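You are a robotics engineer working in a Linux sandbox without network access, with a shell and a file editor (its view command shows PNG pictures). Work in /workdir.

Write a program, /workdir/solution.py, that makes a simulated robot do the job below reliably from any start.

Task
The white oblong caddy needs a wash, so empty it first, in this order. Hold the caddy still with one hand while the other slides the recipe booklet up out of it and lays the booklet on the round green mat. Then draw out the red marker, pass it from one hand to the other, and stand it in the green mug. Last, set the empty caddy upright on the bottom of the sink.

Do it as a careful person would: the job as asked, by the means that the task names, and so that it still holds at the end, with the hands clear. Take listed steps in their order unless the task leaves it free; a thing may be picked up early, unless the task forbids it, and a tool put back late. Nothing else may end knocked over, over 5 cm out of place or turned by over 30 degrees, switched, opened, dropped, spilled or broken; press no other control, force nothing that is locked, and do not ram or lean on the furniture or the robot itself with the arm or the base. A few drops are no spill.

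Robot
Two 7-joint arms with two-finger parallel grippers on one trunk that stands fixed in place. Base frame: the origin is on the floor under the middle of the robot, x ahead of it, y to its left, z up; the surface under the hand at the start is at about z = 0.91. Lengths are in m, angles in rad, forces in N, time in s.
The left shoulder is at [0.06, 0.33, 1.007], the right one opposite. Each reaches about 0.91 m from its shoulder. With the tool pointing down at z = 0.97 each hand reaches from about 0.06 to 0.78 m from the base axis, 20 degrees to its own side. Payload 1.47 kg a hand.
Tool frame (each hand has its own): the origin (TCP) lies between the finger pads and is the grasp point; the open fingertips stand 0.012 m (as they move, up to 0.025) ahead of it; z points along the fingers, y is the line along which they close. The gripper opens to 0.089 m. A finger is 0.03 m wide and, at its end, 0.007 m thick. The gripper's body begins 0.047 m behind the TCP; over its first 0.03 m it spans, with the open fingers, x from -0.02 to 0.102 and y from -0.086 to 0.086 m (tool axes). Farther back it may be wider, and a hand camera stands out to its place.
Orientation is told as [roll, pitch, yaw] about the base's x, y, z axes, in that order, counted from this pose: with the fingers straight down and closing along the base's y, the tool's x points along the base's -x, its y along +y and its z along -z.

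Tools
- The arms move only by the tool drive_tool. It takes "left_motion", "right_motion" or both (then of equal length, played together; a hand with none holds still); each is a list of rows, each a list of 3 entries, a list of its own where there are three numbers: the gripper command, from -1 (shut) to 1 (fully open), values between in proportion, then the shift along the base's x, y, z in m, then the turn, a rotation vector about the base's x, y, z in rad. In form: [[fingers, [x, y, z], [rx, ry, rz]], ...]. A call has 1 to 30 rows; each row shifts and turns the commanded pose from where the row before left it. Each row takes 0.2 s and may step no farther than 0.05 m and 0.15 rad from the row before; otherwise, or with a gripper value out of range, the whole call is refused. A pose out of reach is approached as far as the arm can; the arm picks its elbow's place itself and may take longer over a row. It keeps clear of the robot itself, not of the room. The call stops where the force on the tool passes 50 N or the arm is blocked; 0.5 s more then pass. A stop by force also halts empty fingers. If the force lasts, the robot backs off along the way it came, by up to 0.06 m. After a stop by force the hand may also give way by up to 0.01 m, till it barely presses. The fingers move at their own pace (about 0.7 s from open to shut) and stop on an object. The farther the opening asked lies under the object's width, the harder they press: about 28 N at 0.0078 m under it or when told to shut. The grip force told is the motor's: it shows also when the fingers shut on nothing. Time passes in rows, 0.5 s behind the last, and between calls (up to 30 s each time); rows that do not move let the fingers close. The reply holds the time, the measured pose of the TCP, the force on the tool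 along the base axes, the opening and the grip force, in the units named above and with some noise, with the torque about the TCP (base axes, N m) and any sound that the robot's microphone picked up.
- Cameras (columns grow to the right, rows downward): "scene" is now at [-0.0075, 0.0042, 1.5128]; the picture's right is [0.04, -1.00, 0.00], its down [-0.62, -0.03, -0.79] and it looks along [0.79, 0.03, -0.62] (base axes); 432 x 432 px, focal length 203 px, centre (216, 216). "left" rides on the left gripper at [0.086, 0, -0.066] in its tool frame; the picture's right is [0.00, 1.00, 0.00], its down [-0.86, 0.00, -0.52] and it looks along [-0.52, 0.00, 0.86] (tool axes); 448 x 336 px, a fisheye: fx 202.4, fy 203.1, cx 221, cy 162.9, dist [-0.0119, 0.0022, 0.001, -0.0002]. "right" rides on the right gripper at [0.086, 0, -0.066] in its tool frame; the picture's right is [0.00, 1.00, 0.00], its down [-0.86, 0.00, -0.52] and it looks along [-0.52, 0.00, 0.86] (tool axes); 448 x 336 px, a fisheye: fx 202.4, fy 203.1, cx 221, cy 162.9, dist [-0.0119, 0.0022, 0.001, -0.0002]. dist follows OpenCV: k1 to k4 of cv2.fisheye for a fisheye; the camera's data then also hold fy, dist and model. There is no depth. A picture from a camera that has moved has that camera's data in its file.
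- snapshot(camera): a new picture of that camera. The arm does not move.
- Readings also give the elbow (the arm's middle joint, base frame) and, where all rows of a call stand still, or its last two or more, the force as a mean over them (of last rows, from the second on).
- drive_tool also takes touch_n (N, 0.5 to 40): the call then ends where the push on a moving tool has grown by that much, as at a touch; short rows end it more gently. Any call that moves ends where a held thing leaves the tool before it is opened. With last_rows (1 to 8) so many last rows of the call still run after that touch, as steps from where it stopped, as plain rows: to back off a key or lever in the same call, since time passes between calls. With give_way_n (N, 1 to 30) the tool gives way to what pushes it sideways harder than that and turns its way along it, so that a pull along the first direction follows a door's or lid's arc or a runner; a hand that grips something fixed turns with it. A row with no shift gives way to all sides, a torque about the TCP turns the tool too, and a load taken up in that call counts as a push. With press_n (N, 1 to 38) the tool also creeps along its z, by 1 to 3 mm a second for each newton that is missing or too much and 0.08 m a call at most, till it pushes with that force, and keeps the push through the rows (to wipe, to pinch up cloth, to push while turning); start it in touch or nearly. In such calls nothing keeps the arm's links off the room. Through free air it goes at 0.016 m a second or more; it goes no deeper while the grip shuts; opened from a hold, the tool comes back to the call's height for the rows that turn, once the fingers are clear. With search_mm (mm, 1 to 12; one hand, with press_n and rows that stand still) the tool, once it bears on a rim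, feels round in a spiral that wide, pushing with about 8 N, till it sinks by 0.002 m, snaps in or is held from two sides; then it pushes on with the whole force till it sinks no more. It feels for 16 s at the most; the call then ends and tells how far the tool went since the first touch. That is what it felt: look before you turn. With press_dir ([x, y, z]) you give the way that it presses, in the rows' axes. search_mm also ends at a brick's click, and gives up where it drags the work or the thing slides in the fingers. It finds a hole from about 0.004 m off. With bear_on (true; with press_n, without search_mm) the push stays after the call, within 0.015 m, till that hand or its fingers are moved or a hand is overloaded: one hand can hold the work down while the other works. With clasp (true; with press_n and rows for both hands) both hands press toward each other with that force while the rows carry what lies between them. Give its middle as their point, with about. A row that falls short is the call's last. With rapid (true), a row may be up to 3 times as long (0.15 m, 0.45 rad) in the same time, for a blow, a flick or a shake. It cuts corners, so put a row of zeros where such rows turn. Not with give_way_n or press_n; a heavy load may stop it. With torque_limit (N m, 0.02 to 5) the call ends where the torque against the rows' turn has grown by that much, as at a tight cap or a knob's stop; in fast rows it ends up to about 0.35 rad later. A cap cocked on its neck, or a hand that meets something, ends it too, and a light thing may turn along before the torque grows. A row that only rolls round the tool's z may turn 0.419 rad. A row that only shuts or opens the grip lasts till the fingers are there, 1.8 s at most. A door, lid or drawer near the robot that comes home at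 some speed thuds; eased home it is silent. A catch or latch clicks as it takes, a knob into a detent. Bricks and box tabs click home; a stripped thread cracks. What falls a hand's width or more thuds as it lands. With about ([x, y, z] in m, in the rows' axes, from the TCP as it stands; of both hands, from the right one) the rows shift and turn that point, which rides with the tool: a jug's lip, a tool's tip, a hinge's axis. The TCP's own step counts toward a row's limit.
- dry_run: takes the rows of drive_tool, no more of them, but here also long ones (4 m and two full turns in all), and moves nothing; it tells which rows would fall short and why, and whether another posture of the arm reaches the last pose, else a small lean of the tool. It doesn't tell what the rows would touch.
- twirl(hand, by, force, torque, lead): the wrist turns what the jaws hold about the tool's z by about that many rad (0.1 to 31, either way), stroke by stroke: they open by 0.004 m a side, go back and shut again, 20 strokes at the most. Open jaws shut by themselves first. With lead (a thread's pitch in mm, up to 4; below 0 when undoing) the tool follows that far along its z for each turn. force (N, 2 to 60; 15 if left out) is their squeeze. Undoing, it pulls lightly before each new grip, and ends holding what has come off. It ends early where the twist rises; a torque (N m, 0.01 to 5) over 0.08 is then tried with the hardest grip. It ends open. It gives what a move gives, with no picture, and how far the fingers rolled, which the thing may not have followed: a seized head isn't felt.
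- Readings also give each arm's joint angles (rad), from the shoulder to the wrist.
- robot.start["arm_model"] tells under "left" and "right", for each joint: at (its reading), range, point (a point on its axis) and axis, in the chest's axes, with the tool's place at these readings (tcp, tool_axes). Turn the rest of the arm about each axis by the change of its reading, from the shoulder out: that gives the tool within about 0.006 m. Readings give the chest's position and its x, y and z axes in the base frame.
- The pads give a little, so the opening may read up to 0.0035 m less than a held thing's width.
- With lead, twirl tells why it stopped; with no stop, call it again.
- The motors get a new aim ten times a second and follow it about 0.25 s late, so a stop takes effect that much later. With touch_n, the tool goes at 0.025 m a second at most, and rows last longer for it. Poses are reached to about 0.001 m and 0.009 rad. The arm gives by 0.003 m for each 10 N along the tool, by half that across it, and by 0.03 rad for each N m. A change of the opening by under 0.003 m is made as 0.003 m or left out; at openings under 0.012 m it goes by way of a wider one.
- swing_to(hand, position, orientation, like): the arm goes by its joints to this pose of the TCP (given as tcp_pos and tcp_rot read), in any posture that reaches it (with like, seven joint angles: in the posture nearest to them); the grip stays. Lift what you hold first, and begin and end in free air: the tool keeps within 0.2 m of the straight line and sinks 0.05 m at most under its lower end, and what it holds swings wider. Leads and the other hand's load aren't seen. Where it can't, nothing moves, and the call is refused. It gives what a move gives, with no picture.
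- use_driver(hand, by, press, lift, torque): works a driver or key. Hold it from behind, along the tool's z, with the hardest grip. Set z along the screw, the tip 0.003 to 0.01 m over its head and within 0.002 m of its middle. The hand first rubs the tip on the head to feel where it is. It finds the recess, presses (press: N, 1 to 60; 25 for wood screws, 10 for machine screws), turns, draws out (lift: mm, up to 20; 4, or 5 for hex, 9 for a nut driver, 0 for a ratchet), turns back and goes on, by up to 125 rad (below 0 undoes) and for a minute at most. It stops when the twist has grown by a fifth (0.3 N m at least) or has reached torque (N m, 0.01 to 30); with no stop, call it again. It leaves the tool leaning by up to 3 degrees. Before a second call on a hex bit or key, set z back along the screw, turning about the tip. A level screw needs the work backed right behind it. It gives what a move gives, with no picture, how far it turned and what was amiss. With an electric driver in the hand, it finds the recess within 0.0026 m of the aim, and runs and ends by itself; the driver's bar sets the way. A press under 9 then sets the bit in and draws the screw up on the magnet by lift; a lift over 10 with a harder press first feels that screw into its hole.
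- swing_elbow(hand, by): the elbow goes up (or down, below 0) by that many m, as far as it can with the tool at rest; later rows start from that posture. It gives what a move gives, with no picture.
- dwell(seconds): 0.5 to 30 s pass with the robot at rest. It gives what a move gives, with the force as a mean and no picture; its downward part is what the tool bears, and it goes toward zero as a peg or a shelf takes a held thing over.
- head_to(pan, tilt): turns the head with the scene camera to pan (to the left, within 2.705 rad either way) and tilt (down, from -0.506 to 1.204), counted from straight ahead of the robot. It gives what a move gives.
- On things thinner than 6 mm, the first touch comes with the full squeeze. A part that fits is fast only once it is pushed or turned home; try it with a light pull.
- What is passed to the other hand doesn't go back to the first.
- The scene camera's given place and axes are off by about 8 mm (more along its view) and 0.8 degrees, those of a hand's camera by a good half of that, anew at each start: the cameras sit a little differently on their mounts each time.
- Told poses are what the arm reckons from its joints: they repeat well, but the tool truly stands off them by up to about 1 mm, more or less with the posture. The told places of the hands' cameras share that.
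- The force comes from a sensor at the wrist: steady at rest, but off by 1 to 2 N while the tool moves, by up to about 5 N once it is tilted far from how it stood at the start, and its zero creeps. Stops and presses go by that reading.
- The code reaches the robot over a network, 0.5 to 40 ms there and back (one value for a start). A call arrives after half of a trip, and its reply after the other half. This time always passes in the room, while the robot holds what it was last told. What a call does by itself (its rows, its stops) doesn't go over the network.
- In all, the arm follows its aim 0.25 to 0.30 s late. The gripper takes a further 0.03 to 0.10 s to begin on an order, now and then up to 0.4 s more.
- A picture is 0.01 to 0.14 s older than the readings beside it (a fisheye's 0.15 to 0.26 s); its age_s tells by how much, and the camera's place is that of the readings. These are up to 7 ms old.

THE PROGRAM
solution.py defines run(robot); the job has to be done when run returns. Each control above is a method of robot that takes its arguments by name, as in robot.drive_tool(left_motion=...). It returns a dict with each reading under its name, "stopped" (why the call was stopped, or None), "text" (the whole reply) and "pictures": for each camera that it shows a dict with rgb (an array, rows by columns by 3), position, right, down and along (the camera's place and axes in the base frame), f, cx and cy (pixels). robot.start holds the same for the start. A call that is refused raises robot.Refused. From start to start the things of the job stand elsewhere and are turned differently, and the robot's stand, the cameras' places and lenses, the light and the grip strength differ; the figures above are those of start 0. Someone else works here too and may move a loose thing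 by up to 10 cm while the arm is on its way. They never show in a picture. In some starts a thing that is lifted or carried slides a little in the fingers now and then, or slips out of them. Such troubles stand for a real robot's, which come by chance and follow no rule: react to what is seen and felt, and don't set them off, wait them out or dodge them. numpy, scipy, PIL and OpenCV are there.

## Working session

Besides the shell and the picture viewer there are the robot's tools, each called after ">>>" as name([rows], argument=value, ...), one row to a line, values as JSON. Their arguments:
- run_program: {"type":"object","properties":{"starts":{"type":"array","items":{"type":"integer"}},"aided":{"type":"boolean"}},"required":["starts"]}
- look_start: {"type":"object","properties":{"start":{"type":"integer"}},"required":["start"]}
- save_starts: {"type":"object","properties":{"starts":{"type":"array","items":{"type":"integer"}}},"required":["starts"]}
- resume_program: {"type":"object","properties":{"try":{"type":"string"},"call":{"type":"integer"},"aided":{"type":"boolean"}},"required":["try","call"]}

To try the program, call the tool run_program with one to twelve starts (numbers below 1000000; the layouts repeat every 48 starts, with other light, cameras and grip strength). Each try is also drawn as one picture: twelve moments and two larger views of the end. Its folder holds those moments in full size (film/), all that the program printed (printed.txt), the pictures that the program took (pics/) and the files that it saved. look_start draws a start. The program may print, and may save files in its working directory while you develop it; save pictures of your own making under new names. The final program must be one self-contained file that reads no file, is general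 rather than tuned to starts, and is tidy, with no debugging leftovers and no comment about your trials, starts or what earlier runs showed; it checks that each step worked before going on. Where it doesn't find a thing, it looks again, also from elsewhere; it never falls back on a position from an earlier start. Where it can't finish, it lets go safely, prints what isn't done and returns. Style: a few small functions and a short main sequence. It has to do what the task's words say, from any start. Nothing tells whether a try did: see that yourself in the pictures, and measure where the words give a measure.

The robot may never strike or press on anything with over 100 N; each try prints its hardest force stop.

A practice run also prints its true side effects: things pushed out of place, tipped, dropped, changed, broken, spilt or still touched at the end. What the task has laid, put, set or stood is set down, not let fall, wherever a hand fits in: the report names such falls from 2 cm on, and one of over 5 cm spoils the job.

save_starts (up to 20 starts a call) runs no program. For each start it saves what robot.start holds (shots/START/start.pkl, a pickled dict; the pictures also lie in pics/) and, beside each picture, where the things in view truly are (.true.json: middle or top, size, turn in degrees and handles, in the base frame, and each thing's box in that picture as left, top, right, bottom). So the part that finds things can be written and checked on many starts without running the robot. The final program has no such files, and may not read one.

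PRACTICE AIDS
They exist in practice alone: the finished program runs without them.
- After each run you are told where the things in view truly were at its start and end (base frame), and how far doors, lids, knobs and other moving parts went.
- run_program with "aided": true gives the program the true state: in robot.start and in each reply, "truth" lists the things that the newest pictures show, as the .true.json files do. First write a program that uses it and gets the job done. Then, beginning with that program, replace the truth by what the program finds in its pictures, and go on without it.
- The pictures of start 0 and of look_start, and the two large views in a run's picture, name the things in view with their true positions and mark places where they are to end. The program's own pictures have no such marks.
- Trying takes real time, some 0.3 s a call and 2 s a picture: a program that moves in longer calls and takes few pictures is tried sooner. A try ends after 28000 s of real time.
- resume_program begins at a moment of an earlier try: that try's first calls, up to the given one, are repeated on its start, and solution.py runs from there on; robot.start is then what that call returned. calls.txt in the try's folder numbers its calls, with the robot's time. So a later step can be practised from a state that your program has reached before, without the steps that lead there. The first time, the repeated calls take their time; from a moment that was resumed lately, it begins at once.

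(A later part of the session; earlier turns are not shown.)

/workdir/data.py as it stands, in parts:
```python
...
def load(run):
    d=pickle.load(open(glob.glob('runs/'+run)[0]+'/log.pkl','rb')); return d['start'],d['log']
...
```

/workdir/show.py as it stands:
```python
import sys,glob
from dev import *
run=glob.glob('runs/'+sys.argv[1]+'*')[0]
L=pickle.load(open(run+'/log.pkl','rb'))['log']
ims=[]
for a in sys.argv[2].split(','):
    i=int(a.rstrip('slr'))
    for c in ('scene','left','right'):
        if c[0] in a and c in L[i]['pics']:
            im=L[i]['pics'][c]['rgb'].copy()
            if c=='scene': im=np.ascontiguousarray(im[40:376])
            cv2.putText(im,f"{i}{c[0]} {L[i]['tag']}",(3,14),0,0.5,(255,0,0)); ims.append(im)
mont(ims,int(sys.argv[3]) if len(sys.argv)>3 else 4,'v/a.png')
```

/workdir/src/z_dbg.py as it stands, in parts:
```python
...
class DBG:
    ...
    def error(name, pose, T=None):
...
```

>>> run_program(starts=[65,88,59,63,55,80,73,58,61,66,67,70], aided=true)

```text
start 65: the program ran to its end; ended at 334 s after 139 calls; force stops 0; side effects: none; picture: runs/012_start65/film.png
truly, at the start (base frame, m): white recipe caddy middle [0.668, -0.107, 0.957], turned 118.0 degrees; recipe booklet middle [0.653, -0.129, 1.017], turned 118.0 degrees; green trivet top [0.75, -0.3, 0.916], turned 90.0 degrees; mug top [0.916, -0.323, 0.917], turned -15.0 degrees; sink bowl inside top [0.702, 0.375, 0.74], turned -90.0 degrees
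truly, at the end (base frame, m): white recipe caddy middle [0.655, 0.295, 0.787], turned -180.0 degrees; recipe booklet middle [0.749, -0.291, 0.919], turned -15.0 degrees; green trivet top [0.75, -0.3, 0.916], turned 90.0 degrees; mug top [0.916, -0.323, 0.917], turned -15.0 degrees; sink bowl inside top [0.702, 0.375, 0.74], turned -90.0 degrees
truly, parts that move: tap spout turns from 0 (shut) to 60 (open) degrees: 0 at the start, 0 to 0 on the way, 0 at the end; right sink counter sink cupboard door turns from 0 (shut) to 94 (open) degrees: 0 at the start, 0 to 0 on the way, 0 at the end; tap lever turns from 0 (shut) to 40 (open) degrees: -0 at the start, -0 to -0 on the way, -0 at the end
Trying again: the right arm finds no free way

start 88: the program ran to its end; ended at 365 s after 149 calls; force stops 0; side effects: none; picture: runs/012_start88/film.png
truly, at the start (base frame, m): white recipe caddy middle [0.675, -0.003, 0.957], turned -88.0 degrees; recipe booklet middle [0.698, 0.01, 1.017], turned -88.0 degrees; green trivet top [0.634, -0.3, 0.916], turned 90.0 degrees; sink bowl inside top [0.602, 0.375, 0.74], turned -90.0 degrees; marker cap middle [0.662, -0.061, 1.012], turned -88.0 degrees
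truly, at the end (base frame, m): white recipe caddy middle [0.553, 0.293, 0.787], turned 0.0 degrees; recipe booklet middle [0.633, -0.29, 0.919], turned -168.0 degrees; green trivet top [0.634, -0.3, 0.916], turned 90.0 degrees; mug top [0.803, 0.009, 0.917], turned 27.0 degrees; sink bowl inside top [0.602, 0.375, 0.74], turned -90.0 degrees
truly, parts that move: tap spout turns from 0 (shut) to 60 (open) degrees: 0 at the start, 0 to 0 on the way, 0 at the end; tap lever turns from 0 (shut) to 40 (open) degrees: -0 at the start, -0 to -0 on the way, -0 at the end; right sink counter sink cupboard door turns from 0 (shut) to 94 (open) degrees: 0 at the start, 0 to 0 on the way, 0 at the end
Trying again: the left arm finds no free way

start 59: the program ran to its end; ended at 338 s after 143 calls; force stops 0; side effects: none; picture: runs/012_start59/film.png
truly, at the start (base frame, m): white recipe caddy middle [0.561, 0.011, 0.957], turned -118.0 degrees; recipe booklet middle [0.587, 0.01, 1.017], turned -118.0 degrees; green trivet top [0.637, -0.25, 0.916], turned 90.0 degrees; sink bowl inside top [0.702, 0.425, 0.74], turned -90.0 degrees; marker cap middle [0.521, -0.033, 1.012], turned -118.0 degrees
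truly, at the end (base frame, m): white recipe caddy middle [0.625, 0.345, 0.787], turned -45.0 degrees; recipe booklet middle [0.641, -0.238, 0.919], turned -46.0 degrees; green trivet top [0.637, -0.25, 0.916], turned 90.0 degrees; mug top [0.706, 0.034, 0.917], turned 26.0 degrees; sink bowl inside top [0.702, 0.425, 0.74], turned -90.0 degrees
truly, parts that move: tap spout turns from 0 (shut) to 60 (open) degrees: 0 at the start, 0 to 0 on the way, 0 at the end; tap lever turns from 0 (shut) to 40 (open) degrees: -0 at the start, -0 to -0 on the way, -0 at the end; right sink counter sink cupboard door turns from 0 (shut) to 94 (open) degrees: 0 at the start, 0 to 0 on the way, 0 at the end
Trying again: the left arm finds no free way

start 63: the program ran to its end; ended at 207 s after 93 calls; force stops 0; side effects: none; picture: runs/012_start63/film.png
truly, at the start (base frame, m): white recipe caddy middle [0.53, -0.015, 0.957], turned 160.0 degrees; recipe booklet middle [0.533, -0.041, 1.017], turned 160.0 degrees; green trivet top [0.592, -0.35, 0.916], turned 90.0 degrees; mug top [0.769, -0.093, 0.917], turned -177.0 degrees; sink bowl inside top [0.602, 0.325, 0.74], turned -90.0 degrees; marker cap middle [0.481, 0.019, 1.012], turned 160.0 degrees; silicone trivet middle [0.592, -0.35, 0.913], turned 90.0 degrees; tap spout middle [0.759, 0.325, 1.182], turned to 0.0 degrees (shut 0.0, open 60.0)
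truly, at the end (base frame, m): white recipe caddy middle [0.53, -0.015, 0.957], turned 159.0 degrees; recipe booklet middle [0.531, -0.099, 1.068], turned -179.0 degrees; green trivet top [0.592, -0.35, 0.916], turned 90.0 degrees; mug top [0.769, -0.093, 0.917], turned -177.0 degrees; sink bowl inside top [0.602, 0.325, 0.74], turned -90.0 degrees; marker cap middle [0.483, 0.021, 1.01], turned 171.0 degrees
truly, parts that move: tap spout turns from 0 (shut) to 60 (open) degrees: 0 at the start, 0 to 0 on the way, 0 at the end; tap lever turns from 0 (shut) to 40 (open) degrees: -0 at the start, -0 to -0 on the way, -0 at the end
Trying again: the booklet slipped out of the right hand
Trying again: the booklet does not lie on the mat
Trying again: the booklet does not lie on the mat
Trying again: the booklet does not lie on the mat
Trying again: the booklet does not lie on the mat
Not done, since the booklet does not lie on the mat: lay the booklet on the mat, stand the marker in the mug, set the caddy in the sink

start 55: the program ran to its end; ended at 289 s after 124 calls; force stops 0; side effects: none; picture: runs/012_start55/film.png
truly, at the start (base frame, m): white recipe caddy middle [0.719, -0.059, 0.957], turned 125.0 degrees; recipe booklet middle [0.707, -0.082, 1.017], turned 125.0 degrees; green trivet top [0.734, -0.35, 0.916], turned 90.0 degrees; mug top [0.91, -0.27, 0.917], turned -80.0 degrees; sink bowl inside top [0.702, 0.325, 0.74], turned -90.0 degrees; marker cap middle [0.698, -0.003, 1.012], turned 125.0 degrees
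truly, at the end (base frame, m): white recipe caddy middle [0.656, 0.246, 0.787], turned -179.0 degrees; recipe booklet middle [0.749, -0.361, 0.919], turned 49.0 degrees; green trivet top [0.734, -0.35, 0.916], turned 90.0 degrees; mug top [0.91, -0.27, 0.917], turned -80.0 degrees; sink bowl inside top [0.702, 0.325, 0.74], turned -90.0 degrees
truly, parts that move: tap lever turns from 0 (shut) to 40 (open) degrees: -0 at the start, -0 to -0 on the way, -0 at the end; tap spout turns from 0 (shut) to 60 (open) degrees: 0 at the start, 0 to 0 on the way, 0 at the end
Trying again: the left arm finds no free way

start 80: the program ran to its end; ended at 232 s after 103 calls; force stops 0; side effects: none; picture: runs/012_start80/film.png
truly, at the start (base frame, m): white recipe caddy middle [0.505, -0.036, 0.957], turned -175.0 degrees; recipe booklet middle [0.519, -0.058, 1.017], turned -175.0 degrees; green trivet top [0.5, -0.211, 0.916], turned 90.0 degrees; mug top [0.833, 0.018, 0.917], turned 144.0 degrees; sink bowl inside top [0.652, 0.425, 0.74], turned -90.0 degrees; marker cap middle [0.446, -0.027, 1.012], turned -174.0 degrees; silicone trivet middle [0.5, -0.211, 0.913], turned 90.0 degrees
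truly, at the end (base frame, m): white recipe caddy middle [0.605, 0.343, 0.787], turned -180.0 degrees; recipe booklet middle [0.492, -0.205, 0.919], turned -123.0 degrees; green trivet top [0.5, -0.211, 0.916], turned 90.0 degrees; mug top [0.833, 0.018, 0.917], turned 144.0 degrees; sink bowl inside top [0.652, 0.425, 0.74], turned -90.0 degrees; silicone trivet middle [0.5, -0.211, 0.913], turned 90.0 degrees
truly, parts that move: tap lever turns from 0 (shut) to 40 (open) degrees: -0 at the start, -0 to -0 on the way, -0 at the end; tap spout turns from 0 (shut) to 60 (open) degrees: 0 at the start, 0 to 0 on the way, 0 at the end; right sink counter sink cupboard door turns from 0 (shut) to 94 (open) degrees: 0 at the start, 0 to 0 on the way, 0 at the end

start 73: the program ran to its end; ended at 181 s after 84 calls; force stops 0; side effects: booklet was dropped, not set down; recipe booklet was let fall 16 cm into its place; picture: runs/012_start73/film.png
truly, at the start (base frame, m): white recipe caddy middle [0.538, -0.044, 0.957], turned 61.0 degrees; recipe booklet middle [0.512, -0.043, 1.017], turned 61.0 degrees; green trivet top [0.672, -0.3, 0.916], turned 90.0 degrees; mug top [0.888, -0.202, 0.917], turned 171.0 degrees; sink bowl inside top [0.652, 0.375, 0.74], turned -90.0 degrees; marker cap middle [0.579, -0.001, 1.012], turned 61.0 degrees
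truly, at the end (base frame, m): white recipe caddy middle [0.539, -0.045, 0.957], turned 61.0 degrees; recipe booklet middle [0.57, -0.295, 0.918], turned 15.0 degrees; green trivet top [0.672, -0.3, 0.916], turned 90.0 degrees; mug top [0.888, -0.202, 0.917], turned 171.0 degrees; sink bowl inside top [0.652, 0.375, 0.74], turned -90.0 degrees; marker cap middle [0.579, -0.002, 1.01], turned 46.0 degrees
truly, parts that move: tap lever turns from 0 (shut) to 40 (open) degrees: -0 at the start, -0 to -0 on the way, -0 at the end; tap spout turns from 0 (shut) to 60 (open) degrees: 0 at the start, 0 to 0 on the way, 0 at the end
Trying again: the booklet did not come to stand where the mat should be
Trying again: the booklet slipped out of the right hand
Trying again: the booklet does not lie on the mat
Trying again: the booklet does not lie on the mat
Trying again: the booklet does not lie on the mat
Not done, since the booklet does not lie on the mat: lay the booklet on the mat, stand the marker in the mug, set the caddy in the sink

start 58: the program ran to its end; ended at 252 s after 105 calls; force stops 0; side effects: none; picture: runs/012_start58/film.png
truly, at the start (base frame, m): white recipe caddy middle [0.476, -0.157, 0.957], turned 112.0 degrees; recipe booklet middle [0.459, -0.177, 1.017], turned 112.0 degrees; green trivet top [0.531, -0.35, 0.916], turned 90.0 degrees; mug top [0.718, -0.375, 0.917], turned -115.0 degrees; sink bowl inside top [0.602, 0.325, 0.74], turned -90.0 degrees; marker cap middle [0.469, -0.098, 1.012], turned 112.0 degrees; silicone trivet middle [0.531, -0.35, 0.913], turned 90.0 degrees
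truly, at the end (base frame, m): white recipe caddy middle [0.555, 0.238, 0.787], turned 166.0 degrees; recipe booklet middle [0.549, -0.344, 0.919], turned -49.0 degrees; green trivet top [0.531, -0.35, 0.916], turned 90.0 degrees; red marker middle [0.726, -0.383, 0.966], turned 101.0 degrees; mug top [0.718, -0.375, 0.917], turned -115.0 degrees; sink bowl inside top [0.602, 0.325, 0.74], turned -90.0 degrees; silicone trivet middle [0.531, -0.35, 0.913], turned 90.0 degrees; tap spout middle [0.759, 0.325, 1.182], turned to 0.0 degrees (shut 0.0, open 60.0)
truly, parts that move: tap spout turns from 0 (shut) to 60 (open) degrees: 0 at the start, 0 to 0 on the way, 0 at the end; tap lever turns from 0 (shut) to 40 (open) degrees: -0 at the start, -0 to -0 on the way, -0 at the end; right sink counter sink cupboard door turns from 0 (shut) to 94 (open) degrees: 0 at the start, 0 to 0 on the way, 0 at the end

start 61: the program ran to its end; ended at 232 s after 104 calls; force stops 0; side effects: none; picture: runs/012_start61/film.png
truly, at the start (base frame, m): white recipe caddy middle [0.414, -0.04, 0.957], turned -164.0 degrees; recipe booklet middle [0.432, -0.059, 1.017], turned -164.0 degrees; green trivet top [0.534, -0.35, 0.916], turned 90.0 degrees; mug top [0.723, -0.013, 0.917], turned 87.0 degrees; sink bowl inside top [0.652, 0.325, 0.74], turned -90.0 degrees; marker cap middle [0.354, -0.042, 1.012], turned -164.0 degrees; silicone trivet middle [0.534, -0.35, 0.913], turned 90.0 degrees
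truly, at the end (base frame, m): white recipe caddy middle [0.608, 0.244, 0.787], turned 0.0 degrees; recipe booklet middle [0.53, -0.322, 0.919], turned 180.0 degrees; green trivet top [0.534, -0.35, 0.916], turned 90.0 degrees; mug top [0.723, -0.013, 0.917], turned 87.0 degrees; sink bowl inside top [0.652, 0.325, 0.74], turned -90.0 degrees; silicone trivet middle [0.534, -0.35, 0.913], turned 90.0 degrees
truly, parts that move: tap spout turns from 0 (shut) to 60 (open) degrees: 0 at the start, 0 to 0 on the way, 0 at the end; tap lever turns from 0 (shut) to 40 (open) degrees: -0 at the start, -0 to -0 on the way, -0 at the end

start 66: the program ran to its end; ended at 230 s after 105 calls; force stops 0; side effects: none; picture: runs/012_start66/film.png
truly, at the start (base frame, m): white recipe caddy middle [0.447, -0.059, 0.957], turned 122.0 degrees; recipe booklet middle [0.433, -0.082, 1.017], turned 122.0 degrees; green trivet top [0.606, -0.35, 0.916], turned 90.0 degrees; sink bowl inside top [0.652, 0.325, 0.74], turned -90.0 degrees; marker cap middle [0.429, -0.002, 1.012], turned 122.0 degrees; mug middle [0.679, -0.152, 0.957], turned -136.0 degrees
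truly, at the end (base frame, m): white recipe caddy middle [0.609, 0.242, 0.787], turned -179.0 degrees; recipe booklet middle [0.609, -0.34, 0.919], turned -4.0 degrees; green trivet top [0.606, -0.35, 0.916], turned 90.0 degrees; mug top [0.692, -0.14, 0.917], turned -136.0 degrees; sink bowl inside top [0.652, 0.325, 0.74], turned -90.0 degrees
truly, parts that move: tap spout turns from 0 (shut) to 60 (open) degrees: 0 at the start, 0 to 0 on the way, 0 at the end; tap lever turns from 0 (shut) to 40 (open) degrees: -0 at the start, -0 to -0 on the way, -0 at the end

start 67: the program ran to its end; ended at 225 s after 103 calls; force stops 0; side effects: none; picture: runs/012_start67/film.png
truly, at the start (base frame, m): white recipe caddy middle [0.459, 0.005, 0.957], turned -122.0 degrees; recipe booklet middle [0.485, 0.003, 1.017], turned -122.0 degrees; green trivet top [0.631, -0.3, 0.916], turned 90.0 degrees; mug top [0.865, -0.186, 0.917], turned -138.0 degrees; sink bowl inside top [0.652, 0.375, 0.74], turned -90.0 degrees; marker cap middle [0.416, -0.036, 1.012], turned -122.0 degrees
truly, at the end (base frame, m): white recipe caddy middle [0.609, 0.295, 0.787], turned 0.0 degrees; recipe booklet middle [0.655, -0.321, 0.919], turned -130.0 degrees; green trivet top [0.631, -0.3, 0.916], turned 90.0 degrees; mug top [0.865, -0.186, 0.917], turned -138.0 degrees; sink bowl inside top [0.652, 0.375, 0.74], turned -90.0 degrees
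truly, parts that move: tap lever turns from 0 (shut) to 40 (open) degrees: -0 at the start, -0 to -0 on the way, -0 at the end; tap spout turns from 0 (shut) to 60 (open) degrees: 0 at the start, 0 to 0 on the way, 0 at the end

start 70: the program ran to its end; ended at 236 s after 102 calls; force stops 0; side effects: none; picture: runs/012_start70/film.png
truly, at the start (base frame, m): white recipe caddy middle [0.438, -0.116, 0.957], turned -144.0 degrees; recipe booklet middle [0.462, -0.128, 1.017], turned -144.0 degrees; green trivet top [0.558, -0.3, 0.916], turned 90.0 degrees; mug top [0.64, 0.038, 0.917], turned 1.0 degrees; sink bowl inside top [0.652, 0.375, 0.74], turned -90.0 degrees; marker cap middle [0.383, -0.138, 1.012], turned -144.0 degrees; silicone trivet middle [0.558, -0.3, 0.913], turned 90.0 degrees; mug middle [0.658, 0.039, 0.957], turned 1.0 degrees
truly, at the end (base frame, m): white recipe caddy middle [0.604, 0.295, 0.787], turned -45.0 degrees; recipe booklet middle [0.559, -0.285, 0.919], turned 164.0 degrees; green trivet top [0.558, -0.3, 0.916], turned 90.0 degrees; mug top [0.64, 0.038, 0.917], turned 1.0 degrees; sink bowl inside top [0.652, 0.375, 0.74], turned -90.0 degrees; silicone trivet middle [0.558, -0.3, 0.913], turned 90.0 degrees
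truly, parts that move: tap spout turns from 0 (shut) to 60 (open) degrees: 0 at the start, 0 to 0 on the way, 0 at the end; tap lever turns from 0 (shut) to 40 (open) degrees: -0 at the start, -0 to -0 on the way, -0 at the end
```

```bash
cd /workdir; python3 summ.py 012 | cut -c1-200; echo; grep -v '# check\|# ways' runs/012_start63/dbg.txt | cut -c1-170 | sed -n '14,62p'
```

```text
012_start55 plans l14 r10 l17 r15 r10 | -5 off11 0 red2.4 0
     L1 TROUBLE the left arm finds no free way  <8.7 r n=4  p=[0.3128, -0.2209, 1.3063] w=0.089 F=[0.3, -0.3, 0.1] q=[1.2, -0.6, -0.4, 1.5, -0.2, 2.0, -2.5]>
012_start58 plans r11 l15 r16 r10 | -7 off20 3 red2.4 0
     L1 found mug 0.14 76:0.43 [ 0.715 -0.385  0.91 ] err [ -3. -10.]
012_start59 plans l18 r11 l16 r14 | -4 off11 1 red3.0 0
     L3 found mug inf 11:0.21 [0.714 0.052 0.91 ] err [ 8. 18.]
     L4 TROUBLE the left arm finds no free way  <75.7 r n=29  p=[0.5022, 0.1893, 1.1514] w=0.0888 F=[0.5, 0.2, 0.0] q=[0.8, 0.4, 0.3, 1.2, -0.8, 1.2, 1.3]>
012_start61 plans r10 l17 r13 | 2 off30 0 red3.0 28
012_start63 plans | off632 off633 off633 off633 off633
     L3 TROUBLE the booklet slipped out of the right hand  <65.3 r n=19  p=[0.5405, -0.2017, 1.1487] w=0.0 F=[0.8, -0.5, -0.2] q=[0.6, 0.2, -0.7, 1.3, 0.5, 1.8, -1.3] STOP stopped >
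     L4 found booklet 0.14 29:0.37 40:0.27 -60:0.06 [ 0.556 -0.009  0.922] err [  25.   90. -146.   37.]
     L5 found booklet 0.28 -2:0.25 41:0.26 -45:0.09 [0.53  0.019 0.912] err [  -1.  118. -156.   38.]
     L6 found booklet inf 42:0.35 52:0.22 20:0.19 [0.531 0.161 0.757] err [  -0.  260. -311.   39.]
     L7 found booklet 0.14 67:0.25 39:0.15 [0.464 0.267 0.747] err [ -67.  366. -321.   37.]
     L7 TROUBLE the booklet does not lie on the mat  <128.2 l n=18  p=[0.3228, 0.2324, 1.296] w=0.0888 F=[0.8, -0.3, -0.8] q=[-0.1, -0.9, 0.3, 1.9, 0.0, 1.5, 1.8]>
     L8 found booklet 0.14 66:0.25 94:0.25 [0.464 0.267 0.747] err [ -67.  366. -321.   37.]
     L9 found booklet 0.14 82:0.24 97:0.26 [0.464 0.267 0.746] err [ -67.  366. -322.   37.]
     L9 TROUBLE the booklet does not lie on the mat  <146.4 l n=2  p=[0.3237, 0.233, 1.296] w=0.0888 F=[0.5, 0.2, -0.7] q=[-0.1, -0.9, 0.3, 1.9, 0.0, 1.5, 1.8]>
     L10 found booklet 0.14 82:0.24 93:0.25 [0.464 0.267 0.746] err [ -67.  366. -322.   37.]
     L11 found booklet 0.14 85:0.25 98:0.26 [0.464 0.267 0.746] err [ -67.  366. -322.   37.]
     L11 TROUBLE the booklet does not lie on the mat  <163.9 l n=2  p=[0.3228, 0.2332, 1.2957] w=0.0888 F=[0.7, 0.1, -0.7] q=[-0.1, -0.9, 0.3, 1.9, 0.0, 1.5, 1.8]>
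     L12 found booklet 0.14 76:0.24 96:0.25 [0.464 0.267 0.746] err [ -67.  366. -322.   37.]
     L13 found booklet 0.14 75:0.23 94:0.25 [0.464 0.267 0.746] err [ -67.  366. -322.   37.]
012_start65 plans l10 l12 r11 l17 r16 r10 | -6 off12 0 red1.8 0
     L1 found mat 0.14 178:0.65 [ 0.74  -0.295  0.91 ] err [-10.   5.]
     L1 found mug 0.14 94:0.43 [ 0.9  -0.32  0.91] err [-16.   3.]
     L2 TROUBLE the right arm finds no free way  <39.4 l n=1  p=[0.639, -0.0523, 0.9704] w=0.058 F=[0.0, 0.1, 0.8] q=[0.8, 0.4, -0.4, 1.9, 2.1, 0.8, -2.3]>
     L3 found mug 0.14 139:0.47 139:0.47 [ 0.901 -0.319  0.91 ] err [-15.   4.]
     L5 found mug 0.14 141:0.47 141:0.47 [ 0.901 -0.319  0.91 ] err [-15.   4.]
012_start66 plans r10 l16 r16 r10 | -6 off9 0 red2.9 0
012_start67 plans r10 l16 r15 | -4 off31 2 red2.9 0
012_start70 plans r9 l16 r14 r10 | -4 off13 0 red2.9 0
012_start73 plans r10 | off102 off102 off102 off102
     L4 TROUBLE the booklet did not come to stand where the mat should be  <70.9 r n=16 {'touch_n': 3} p=[0.6417, -0.2878, 1.0432] w=0.0065 F=[-0.1, 0.2, 1.1] q=[0.5, -0.0, -0.3, 2.1, -0.9, 0.6, ->
     L5 TROUBLE the booklet slipped out of the right hand  <99.8 r n=18  p=[0.4765, -0.3221, 1.1698] w=0.0 F=[0.0, 0.2, 0.5] q=[0.6, -0.6, -0.6, 2.1, 0.1, 1.1, -0.5] STOP stopped i>
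     L7 TROUBLE the booklet does not lie on the mat  <124.1 l n=2  p=[0.3625, 0.2364, 1.2876] w=0.0888 F=[-0.3, 0.0, 0.1] q=[0.5, -0.6, -0.4, 1.7, 0.4, 1.7, -2.4]>
     L9 TROUBLE the booklet does not lie on the mat  <139.6 l n=2  p=[0.3613, 0.2364, 1.2874] w=0.0888 F=[-0.4, 0.1, -0.3] q=[0.5, -0.6, -0.4, 1.8, 0.4, 1.7, -2.4]>
     L11 TROUBLE the booklet does not lie on the mat  <157.2 l n=2  p=[0.3622, 0.2363, 1.2884] w=0.0888 F=[-0.2, 0.0, 0.1] q=[0.5, -0.6, -0.4, 1.7, 0.4, 1.7, -2.4]>
012_start80 plans r9 l18 r16 r10 | -5 off14 2 red2.6 0
012_start88 plans l15 r9 l18 r16 r11 | -5 off8 3 red2.5 0
     L4 TROUBLE the left arm finds no free way  <69.4 r n=29  p=[0.5026, 0.1897, 1.1516] w=0.0889 F=[0.0, 0.9, 0.2] q=[0.8, 0.4, 0.3, 1.2, -0.9, 1.2, 1.3]>

   # plan left 23 3.9
  32.6 l n=20  p=[0.4232, 0.0229, 1.0318] w=0.0888 F=[0.0, -0.8, -1.3] q=[0.5, -0.4, 0.2, 2.6, -1.0, 0.2, -1.9]  
   look 2 booklet_to_mat/hold_caddy/grip_caddy_end
   found caddy 0.14 551:0.43 551:0.43 [ 0.532 -0.016  0.91 ] err [ 2. -1.  0. -0.]
   # reach caddy 0.0042 [2.03694308]
  38.7 l n=2  p=[0.4277, 0.023, 1.0311] w=0.0888 F=[0.1, -0.6, -1.2] q=[0.5, -0.4, 0.2, 2.6, -1.0, 0.2, -1.9]  
  42.0 l n=4 {'touch_n': 6} p=[0.4739, 0.0059, 0.9903] w=0.0888 F=[0.5, -0.4, -1.6] q=[0.3, -0.2, 0.3, 2.4, -1.4, 0.2, -1.6]  
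  43.6 l n=1  p=[0.4737, 0.0064, 0.9904] w=0.058 F=[0.3, -0.7, -1.5] q=[0.3, -0.2, 0.3, 2.4, -1.4, 0.2, -1.6]  
   # plan right 23 1.4
  48.5 r n=10  p=[0.4834, -0.0457, 1.1704] w=0.08 F=[1.0, -0.6, 0.4] q=[1.0, -0.1, -0.4, 1.6, -0.2, 1.3, -2.1]  
   look 3 booklet_to_mat/pick
   found booklet 0.14 162:0.58 141:0.36 156:0.57 [ 0.532 -0.045  1.016] err [-1. -4. -1. -2.]
   # reach booklet 0.0046 [0.79977561]
  51.6 r n=2  p=[0.489, -0.0488, 1.1717] w=0.08 F=[0.6, -0.5, 0.3] q=[1.0, -0.1, -0.4, 1.6, -0.1, 1.3, -2.1]  
  54.8 r n=4 {'touch_n': 6} p=[0.5039, -0.0437, 1.1089] w=0.08 F=[1.0, -0.5, 0.3] q=[1.0, -0.0, -0.4, 1.8, -0.1, 1.2, -2.1]  
  56.1 r n=1  p=[0.5046, -0.0433, 1.109] w=0.006 F=[1.0, -0.6, 0.7] q=[1.0, -0.0, -0.4, 1.8, -0.1, 1.2, -2.1]  
  59.0 r n=12  p=[0.5058, -0.0403, 1.2294] w=0.006 F=[0.4, -0.4, -0.6] q=[0.9, 0.2, -0.4, 1.1, -0.1, 1.6, -2.2]  
   # plan right 23 8.7
  65.3 r n=19  p=[0.5405, -0.2017, 1.1487] w=0.0 F=[0.8, -0.5, -0.2] q=[0.6, 0.2, -0.7, 1.3, 0.5, 1.8, -1.3] STOP stopped in row 18 (right hand): the held thing left the 
   # TROUBLE the booklet slipped out of the right hand
  66.5 l n=1  p=[0.4737, 0.0064, 0.9905] w=0.0824 F=[0.2, -1.0, -1.3] q=[0.3, -0.2, 0.3, 2.4, -1.4, 0.2, -1.6]  
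  68.4 l n=7  p=[0.4229, 0.0251, 1.0352] w=0.0828 F=[0.1, -0.6, -1.6] q=[0.5, -0.4, 0.2, 2.6, -0.9, 0.2, -2.0]  
   # plan left 1 1.1
  74.0 l n=19  p=[0.3077, 0.2381, 1.2953] w=0.0888 F=[-0.3, -1.1, -0.6] q=[0.8, -0.9, -0.4, 1.9, 0.2, 1.6, -2.1]  
  75.1 r n=1  p=[0.5403, -0.2012, 1.1487] w=0.0248 F=[0.8, -0.4, -0.4] q=[0.6, 0.2, -0.7, 1.3, 0.5, 1.8, -1.3]  
  77.1 r n=7  p=[0.5505, -0.2219, 1.2151] w=0.0248 F=[0.5, -0.6, -0.2] q=[0.4, 0.5, -0.6, 0.8, 0.6, 2.1, -1.3]  
   # plan right 19 1.3
  83.1 r n=21  p=[0.3607, -0.2465, 1.2878] w=0.0888 F=[2.5, -0.9, -0.1] q=[0.6, -0.6, -0.4, 1.7, 0.3, 1.7, -2.3]  
   look 4 regroup
   found caddy 0.14 261:0.34 260:0.34 [ 0.529 -0.017  0.91 ] err [-1. -2.  0.  0.]
   found mat 0.14 320:0.98 319:0.98 [ 0.589 -0.353  0.91 ] err [-3. -3.]
   found mug 0.14 153:0.47 153:0.47 [ 0.765 -0.096  0.91 ] err [-4. -3.]
   found booklet 0.14 29:0.37 40:0.27 -60:0.06 [ 0.556 -0.009  0.922] err [  25.   90. -146.   37.]
   # plan left 63 -14.1
  96.7 l n=23  p=[0.5103, -0.1353, 1.2216] w=0.0884 F=[0.9, -0.7, -0.9] q=[0.6, 0.2, 0.2, 1.3, 0.1, 1.1, 0.0]  
   # plan right 21 -8.2
 102.3 r n=19  p=[0.4433, -0.366, 1.0915] w=0.0888 F=[4.1, -2.6, -0.1] q=[0.9, -0.4, -1.6, 2.4, 1.2, 1.7, -2.4]  
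   look 5 regroup/locate
   found booklet 0.28 -2:0.25 41:0.26 -45:0.09 [0.53  0.019 0.912] err [  -1.  118. -156.   38.]
   # plan left 54 -6.0
 109.2 l n=12  p=[0.4391, -0.0085, 1.2121] w=0.0884 F=[0.2, -1.3, -1.6] q=[0.4, -0.5, 0.3, 2.4, -0.0, 0.2, 0.8]  
   # plan right 69 -7.9
 114.6 r n=19  p=[0.6057, -0.2878, 1.1255] w=0.0888 F=[2.4, -1.1, 0.0] q=[0.6, 0.1, -0.8, 1.6, 0.5, 1.3, -1.0]  
   look 6 regroup/locate
   found booklet inf 42:0.35 52:0.22 20:0.19 [0.531 0.161 0.757] err [  -0.  260. -311.   39.]
   found marker 0.14 77:0.65 60:0.84 77:0.64 [0.467 0.022 1.032] err [-4. -5.  2.  4.]
   # plan right 19 0.7
 122.8 r n=21  p=[0.3612, -0.2476, 1.2875] w=0.0888 F=[2.7, -0.6, 0.0] q=[0.9, -0.7, -0.5, 1.7, 0.1, 1.7, -2.1]  
   # plan left 28 0.8
```

```bash
cd /workdir && grep -v '# check\|# ways' runs/012_start73/dbg.txt | cut -c1-200 | sed -n '22,62p'
```

```text
   # plan right 7 1.3
  47.4 r n=18  p=[0.472, -0.0757, 1.1702] w=0.08 F=[0.1, 0.1, 0.2] q=[0.7, -0.2, -0.1, 1.8, -0.0, 1.3, -0.5]  
   look 3 booklet_to_mat/pick
   found booklet 0.14 206:0.60 138:0.33 206:0.60 [ 0.512 -0.045  1.016] err [-0. -1. -1.  0.]
   # reach booklet 0.0016 [0.61544771]
  49.6 r n=2  p=[0.4729, -0.0745, 1.1709] w=0.08 F=[0.1, 0.1, 0.3] q=[0.7, -0.2, -0.1, 1.7, -0.0, 1.3, -0.5]  
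  52.8 r n=4 {'touch_n': 6} p=[0.4889, -0.0657, 1.1089] w=0.08 F=[0.1, 0.1, 0.3] q=[0.7, -0.1, -0.1, 1.9, -0.0, 1.1, -0.5]  
  54.2 r n=1  p=[0.4888, -0.0656, 1.1089] w=0.006 F=[0.1, -0.1, 0.3] q=[0.7, -0.1, -0.1, 1.9, -0.0, 1.1, -0.5]  
  57.2 r n=12  p=[0.4935, -0.0667, 1.229] w=0.006 F=[0.1, 0.1, -0.7] q=[0.7, 0.0, -0.1, 1.3, 0.1, 1.5, -0.6]  
   # plan right 90 9.8
  62.9 r n=15  p=[0.6418, -0.2901, 1.1158] w=0.006 F=[0.3, 0.5, -0.5] q=[0.5, -0.1, -0.3, 1.9, -0.7, 0.8, -0.4]  
   look 4 booklet_to_mat/lay_booklet
   found mat 0.14 665:0.98 665:0.98 [ 0.674 -0.3    0.91 ] err [2. 0.]
   # reach mat 0.0025 [7.27197797]
  65.2 r n=2  p=[0.6439, -0.2874, 1.1171] w=0.006 F=[0.2, 0.1, -0.6] q=[0.5, -0.0, -0.3, 1.9, -0.7, 0.8, -0.4]  
  67.1 r n=4 {'touch_n': 5} p=[0.6424, -0.2886, 1.0856] w=0.006 F=[0.2, 0.1, -0.5] q=[0.5, -0.0, -0.3, 2.0, -0.8, 0.7, -0.4]  
  70.9 r n=16 {'touch_n': 3} p=[0.6417, -0.2878, 1.0432] w=0.0065 F=[-0.1, 0.2, 1.1] q=[0.5, -0.0, -0.3, 2.1, -0.9, 0.6, -0.3]  
   # TROUBLE the booklet did not come to stand where the mat should be
  71.9 l n=1  p=[0.5687, 0.0092, 0.99] w=0.0828 F=[-0.2, 0.0, 0.1] q=[0.6, 0.6, -0.5, 1.4, 1.1, 1.6, -2.1]  
  73.9 l n=7  p=[0.5943, 0.0565, 1.0347] w=0.0828 F=[-0.2, 0.0, 0.1] q=[0.5, 0.7, -0.5, 1.2, 1.1, 1.8, -2.0]  
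   # plan left 17 1.1
  78.6 l n=16  p=[0.3614, 0.2357, 1.2884] w=0.0888 F=[-0.1, 0.0, 0.1] q=[0.5, -0.6, -0.4, 1.8, 0.4, 1.7, -2.4]  
  81.2 r n=10  p=[0.6424, -0.2882, 1.143] w=0.006 F=[0.0, 0.0, -0.5] q=[0.5, -0.1, -0.3, 1.9, -0.7, 0.8, -0.5]  
   # plan right 20 3.1
  87.0 r n=21  p=[0.3391, -0.2579, 1.2706] w=0.006 F=[0.0, 0.2, -0.5] q=[0.8, -1.2, -0.5, 2.2, 0.0, 1.2, -1.3]  
   look 5 regroup
   found caddy 0.14 336:0.38 337:0.38 [ 0.539 -0.046  0.91 ] err [ 0. -1. -0.  0.]
   found mat 0.14 182:0.77 182:0.77 [ 0.671 -0.302  0.91 ] err [-1. -2.]
   found mug 0.14 137:0.47 137:0.47 [ 0.893 -0.203  0.91 ] err [ 5. -1.]
   found marker 0.14 133:0.67 102:0.74 133:0.67 [0.586 0.009 1.033] err [ 1. -1.  2.  2.]
   # plan right 11 9.0
  99.8 r n=18  p=[0.4765, -0.3221, 1.1698] w=0.0 F=[0.0, 0.2, 0.5] q=[0.6, -0.6, -0.6, 2.1, 0.1, 1.1, -0.5] STOP stopped in row 16 (right hand): the held thing left the tool; the commanded pose is now
   # TROUBLE the booklet slipped out of the right hand
   # plan left 17 0.3
 102.0 l n=2  p=[0.3614, 0.236, 1.2879] w=0.0888 F=[-0.1, 0.3, 0.1] q=[0.5, -0.6, -0.4, 1.8, 0.4, 1.7, -2.4]  
 103.2 r n=1  p=[0.4766, -0.3223, 1.1698] w=0.0248 F=[-0.2, -0.1, 0.2] q=[0.6, -0.6, -0.6, 2.1, 0.1, 1.1, -0.5]  
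 105.2 r n=7  p=[0.4499, -0.3497, 1.2284] w=0.0248 F=[0.1, -0.1, 0.0] q=[0.6, -0.6, -0.6, 1.9, 0.1, 1.3, -0.5]  
   # plan right 3 0.7
 111.7 r n=24  p=[0.3073, -0.2482, 1.2955] w=0.0888 F=[0.1, 0.0, 0.1] q=[1.2, -1.0, -0.4, 1.8, -0.1, 1.7, -1.8]  
   look 6 regroup
   found caddy 0.14 396:0.43 395:0.43 [ 0.54  -0.046  0.91 ] err [ 1. -1.  0. -0.]
```

```bash
cd /workdir && python3 show.py 012_start63 4slr,5slr,6slr 3 && cp v/a.png v/b.png && python3 show.py 012_start73 3r,4slr,5sr 3; python3 - <<'E'
from data import *
for r,I in (('012_start63',(3,4)),('012_start73',(3,4,5,6))):
    st,L=load(r)
    for i in I: print(r,i,L[i]['fresh'].get('recipe booklet'), L[i]['arms']['right']['pose'][:3].round(3).tolist())
E
```

```text
012_start63 3 {'name': 'recipe booklet', 'centre': [0.533, -0.041, 1.017], 'size': [0.105, 0.006, 0.205], 'yaw': 159.0, 'tilt': 12, 'foot_top_z': [0.916, 1.118]} [[-0.891, 0.347, 0.291, 0.483], [0.377, 0.925, 0.05, -0.046], [-0.252, 0.154, -0.955, 1.17]]
012_start63 4 {'name': 'recipe booklet', 'centre': [0.531, -0.099, 1.068], 'size': [0.105, 0.006, 0.205], 'yaw': -179.0, 'tilt': 50, 'foot_top_z': [0.981, 1.156]} [[-0.851, 0.511, 0.119, 0.361], [0.49, 0.693, 0.529, -0.246], [0.188, 0.508, -0.84, 1.288]]
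012_start73 3 {'name': 'recipe booklet', 'centre': [0.512, -0.044, 1.017], 'size': [0.105, 0.006, 0.205], 'yaw': 61.0, 'tilt': 12, 'foot_top_z': [0.916, 1.118]} [[0.42, 0.869, 0.262, 0.472], [0.87, -0.468, 0.157, -0.076], [0.259, 0.162, -0.952, 1.17]]
012_start73 4 {'name': 'recipe booklet', 'centre': [0.725, -0.315, 1.027], 'size': [0.105, 0.006, 0.205], 'yaw': 61.0, 'tilt': 44, 'foot_top_z': [0.95, 1.105]} [[0.499, 0.625, 0.601, 0.642], [0.867, -0.361, -0.344, -0.29], [0.002, 0.693, -0.721, 1.116]]
012_start73 5 {'name': 'recipe booklet', 'centre': [0.379, -0.164, 1.197], 'size': [0.105, 0.006, 0.205], 'yaw': 116.0, 'tilt': 48, 'foot_top_z': [1.099, 1.296]} [[-0.378, 0.831, 0.408, 0.339], [0.736, 0.002, 0.677, -0.258], [0.562, 0.556, -0.612, 1.271]]
012_start73 6 {'name': 'recipe booklet', 'centre': [0.57, -0.295, 0.918], 'size': [0.105, 0.006, 0.205], 'yaw': 15.0, 'tilt': 90, 'foot_top_z': [0.91, 0.926]} [[-0.86, 0.47, 0.197, 0.307], [0.498, 0.694, 0.52, -0.248], [0.108, 0.546, -0.831, 1.296]]
```

View /workdir/v/b.png

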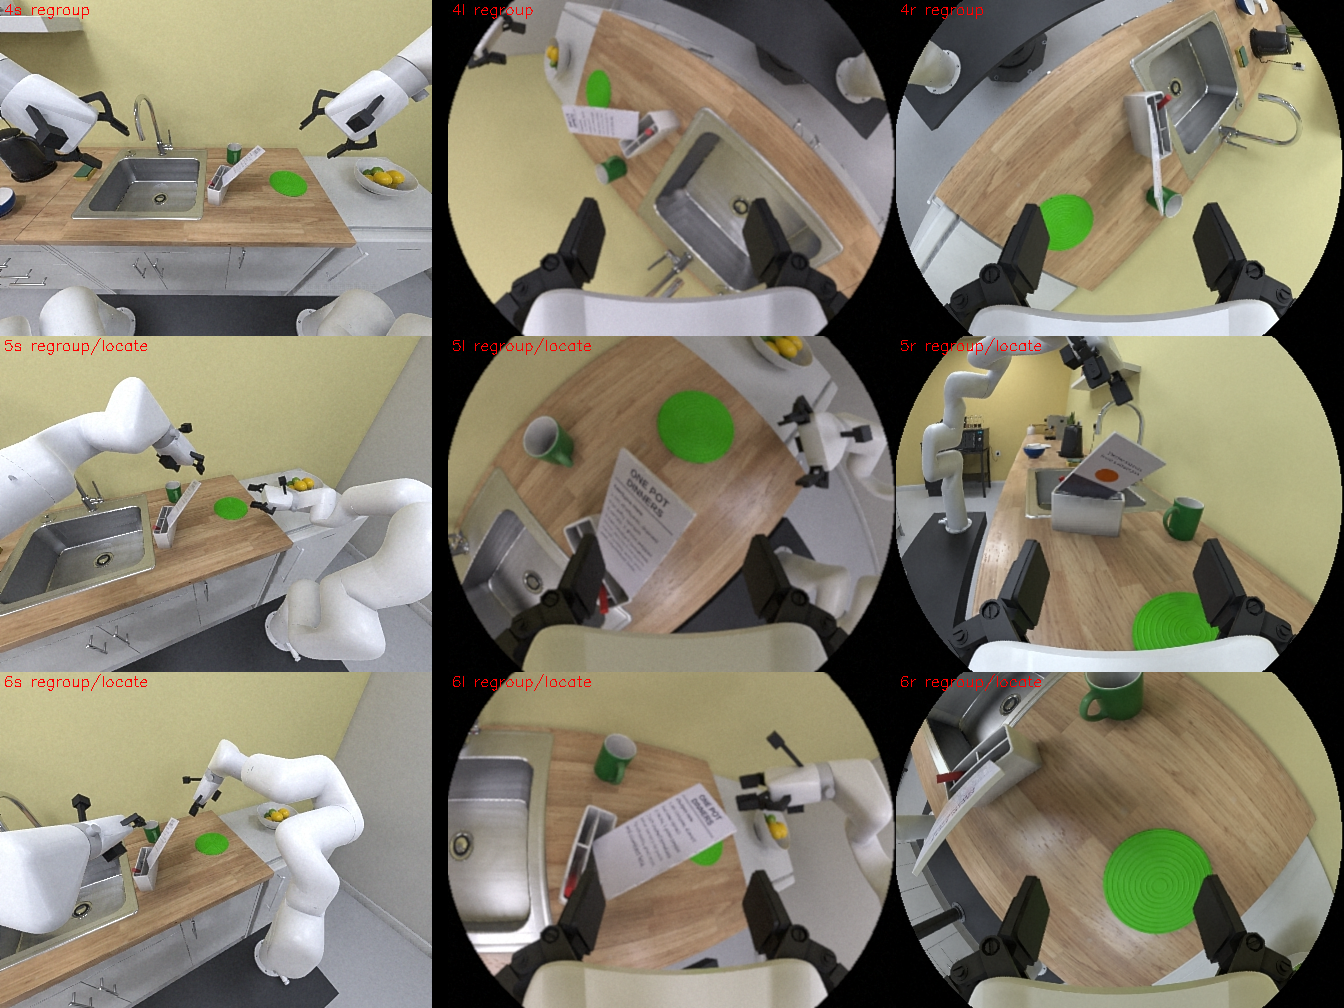

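View /workdir/v/a.png

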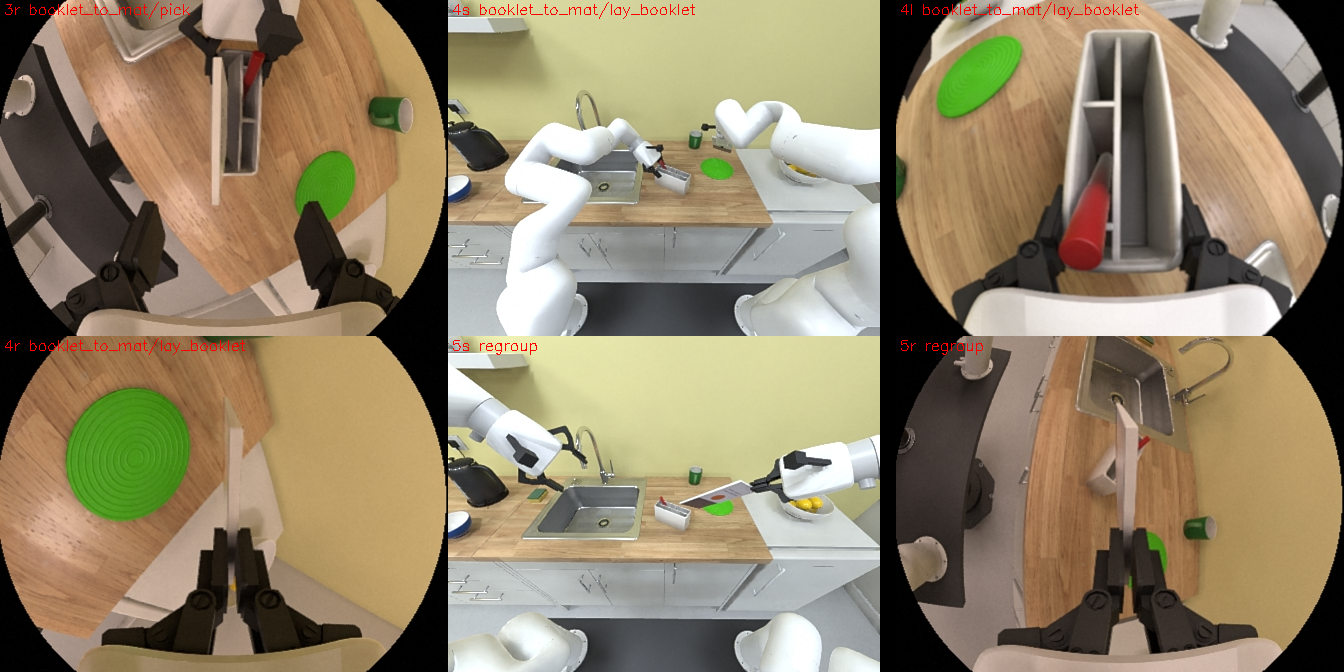

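```bash
cd /workdir && cat > slides.py <<'E'
from data import *
import glob,os
for d in sorted(sum((glob.glob('runs/'+a+'*') for a in sys.argv[1:]),[])):
    st,L=load(os.path.basename(d));out=[]
    for i,e in enumerate(L):
        for s,a in e['arms'].items():
            if a['holds']:
                err=S.DBG.error(a['holds'],a['pose']@a['held'],e['fresh'])
                if err is not None and abs(err).max()>6: out.append(f"L{i}{a['holds'][0]}{s[0]}{err.astype(int).tolist()}")
    if out: print(d[5:],*out)
E
python3 slides.py 010 011 012
```

```text
010_start5 L14cl[0, 0, 7, 0]
010_start9 L7br[9, -7, 7, 2] L8br[9, -8, 7, 1]
011_start17 L17mr[-15, -7, 21, 11] L18mr[-15, -7, 22, 11] L19mr[-15, -5, 21, 10]
011_start39 L16cl[-4, 1, 30, 0]
011_start40 L31cl[0, 0, 7, 0]
011_start45 L14cl[3, -2, 7, 0]
012_start58 L8ml[7, 1, 4, 1]
012_start61 L4br[2, -17, 15, 1] L5br[3, -20, 11, -2] L13cl[0, 0, 28, 0]
012_start73 L4br[-22, -4, 19, 2] L5br[-2, -24, 17, -5]
```

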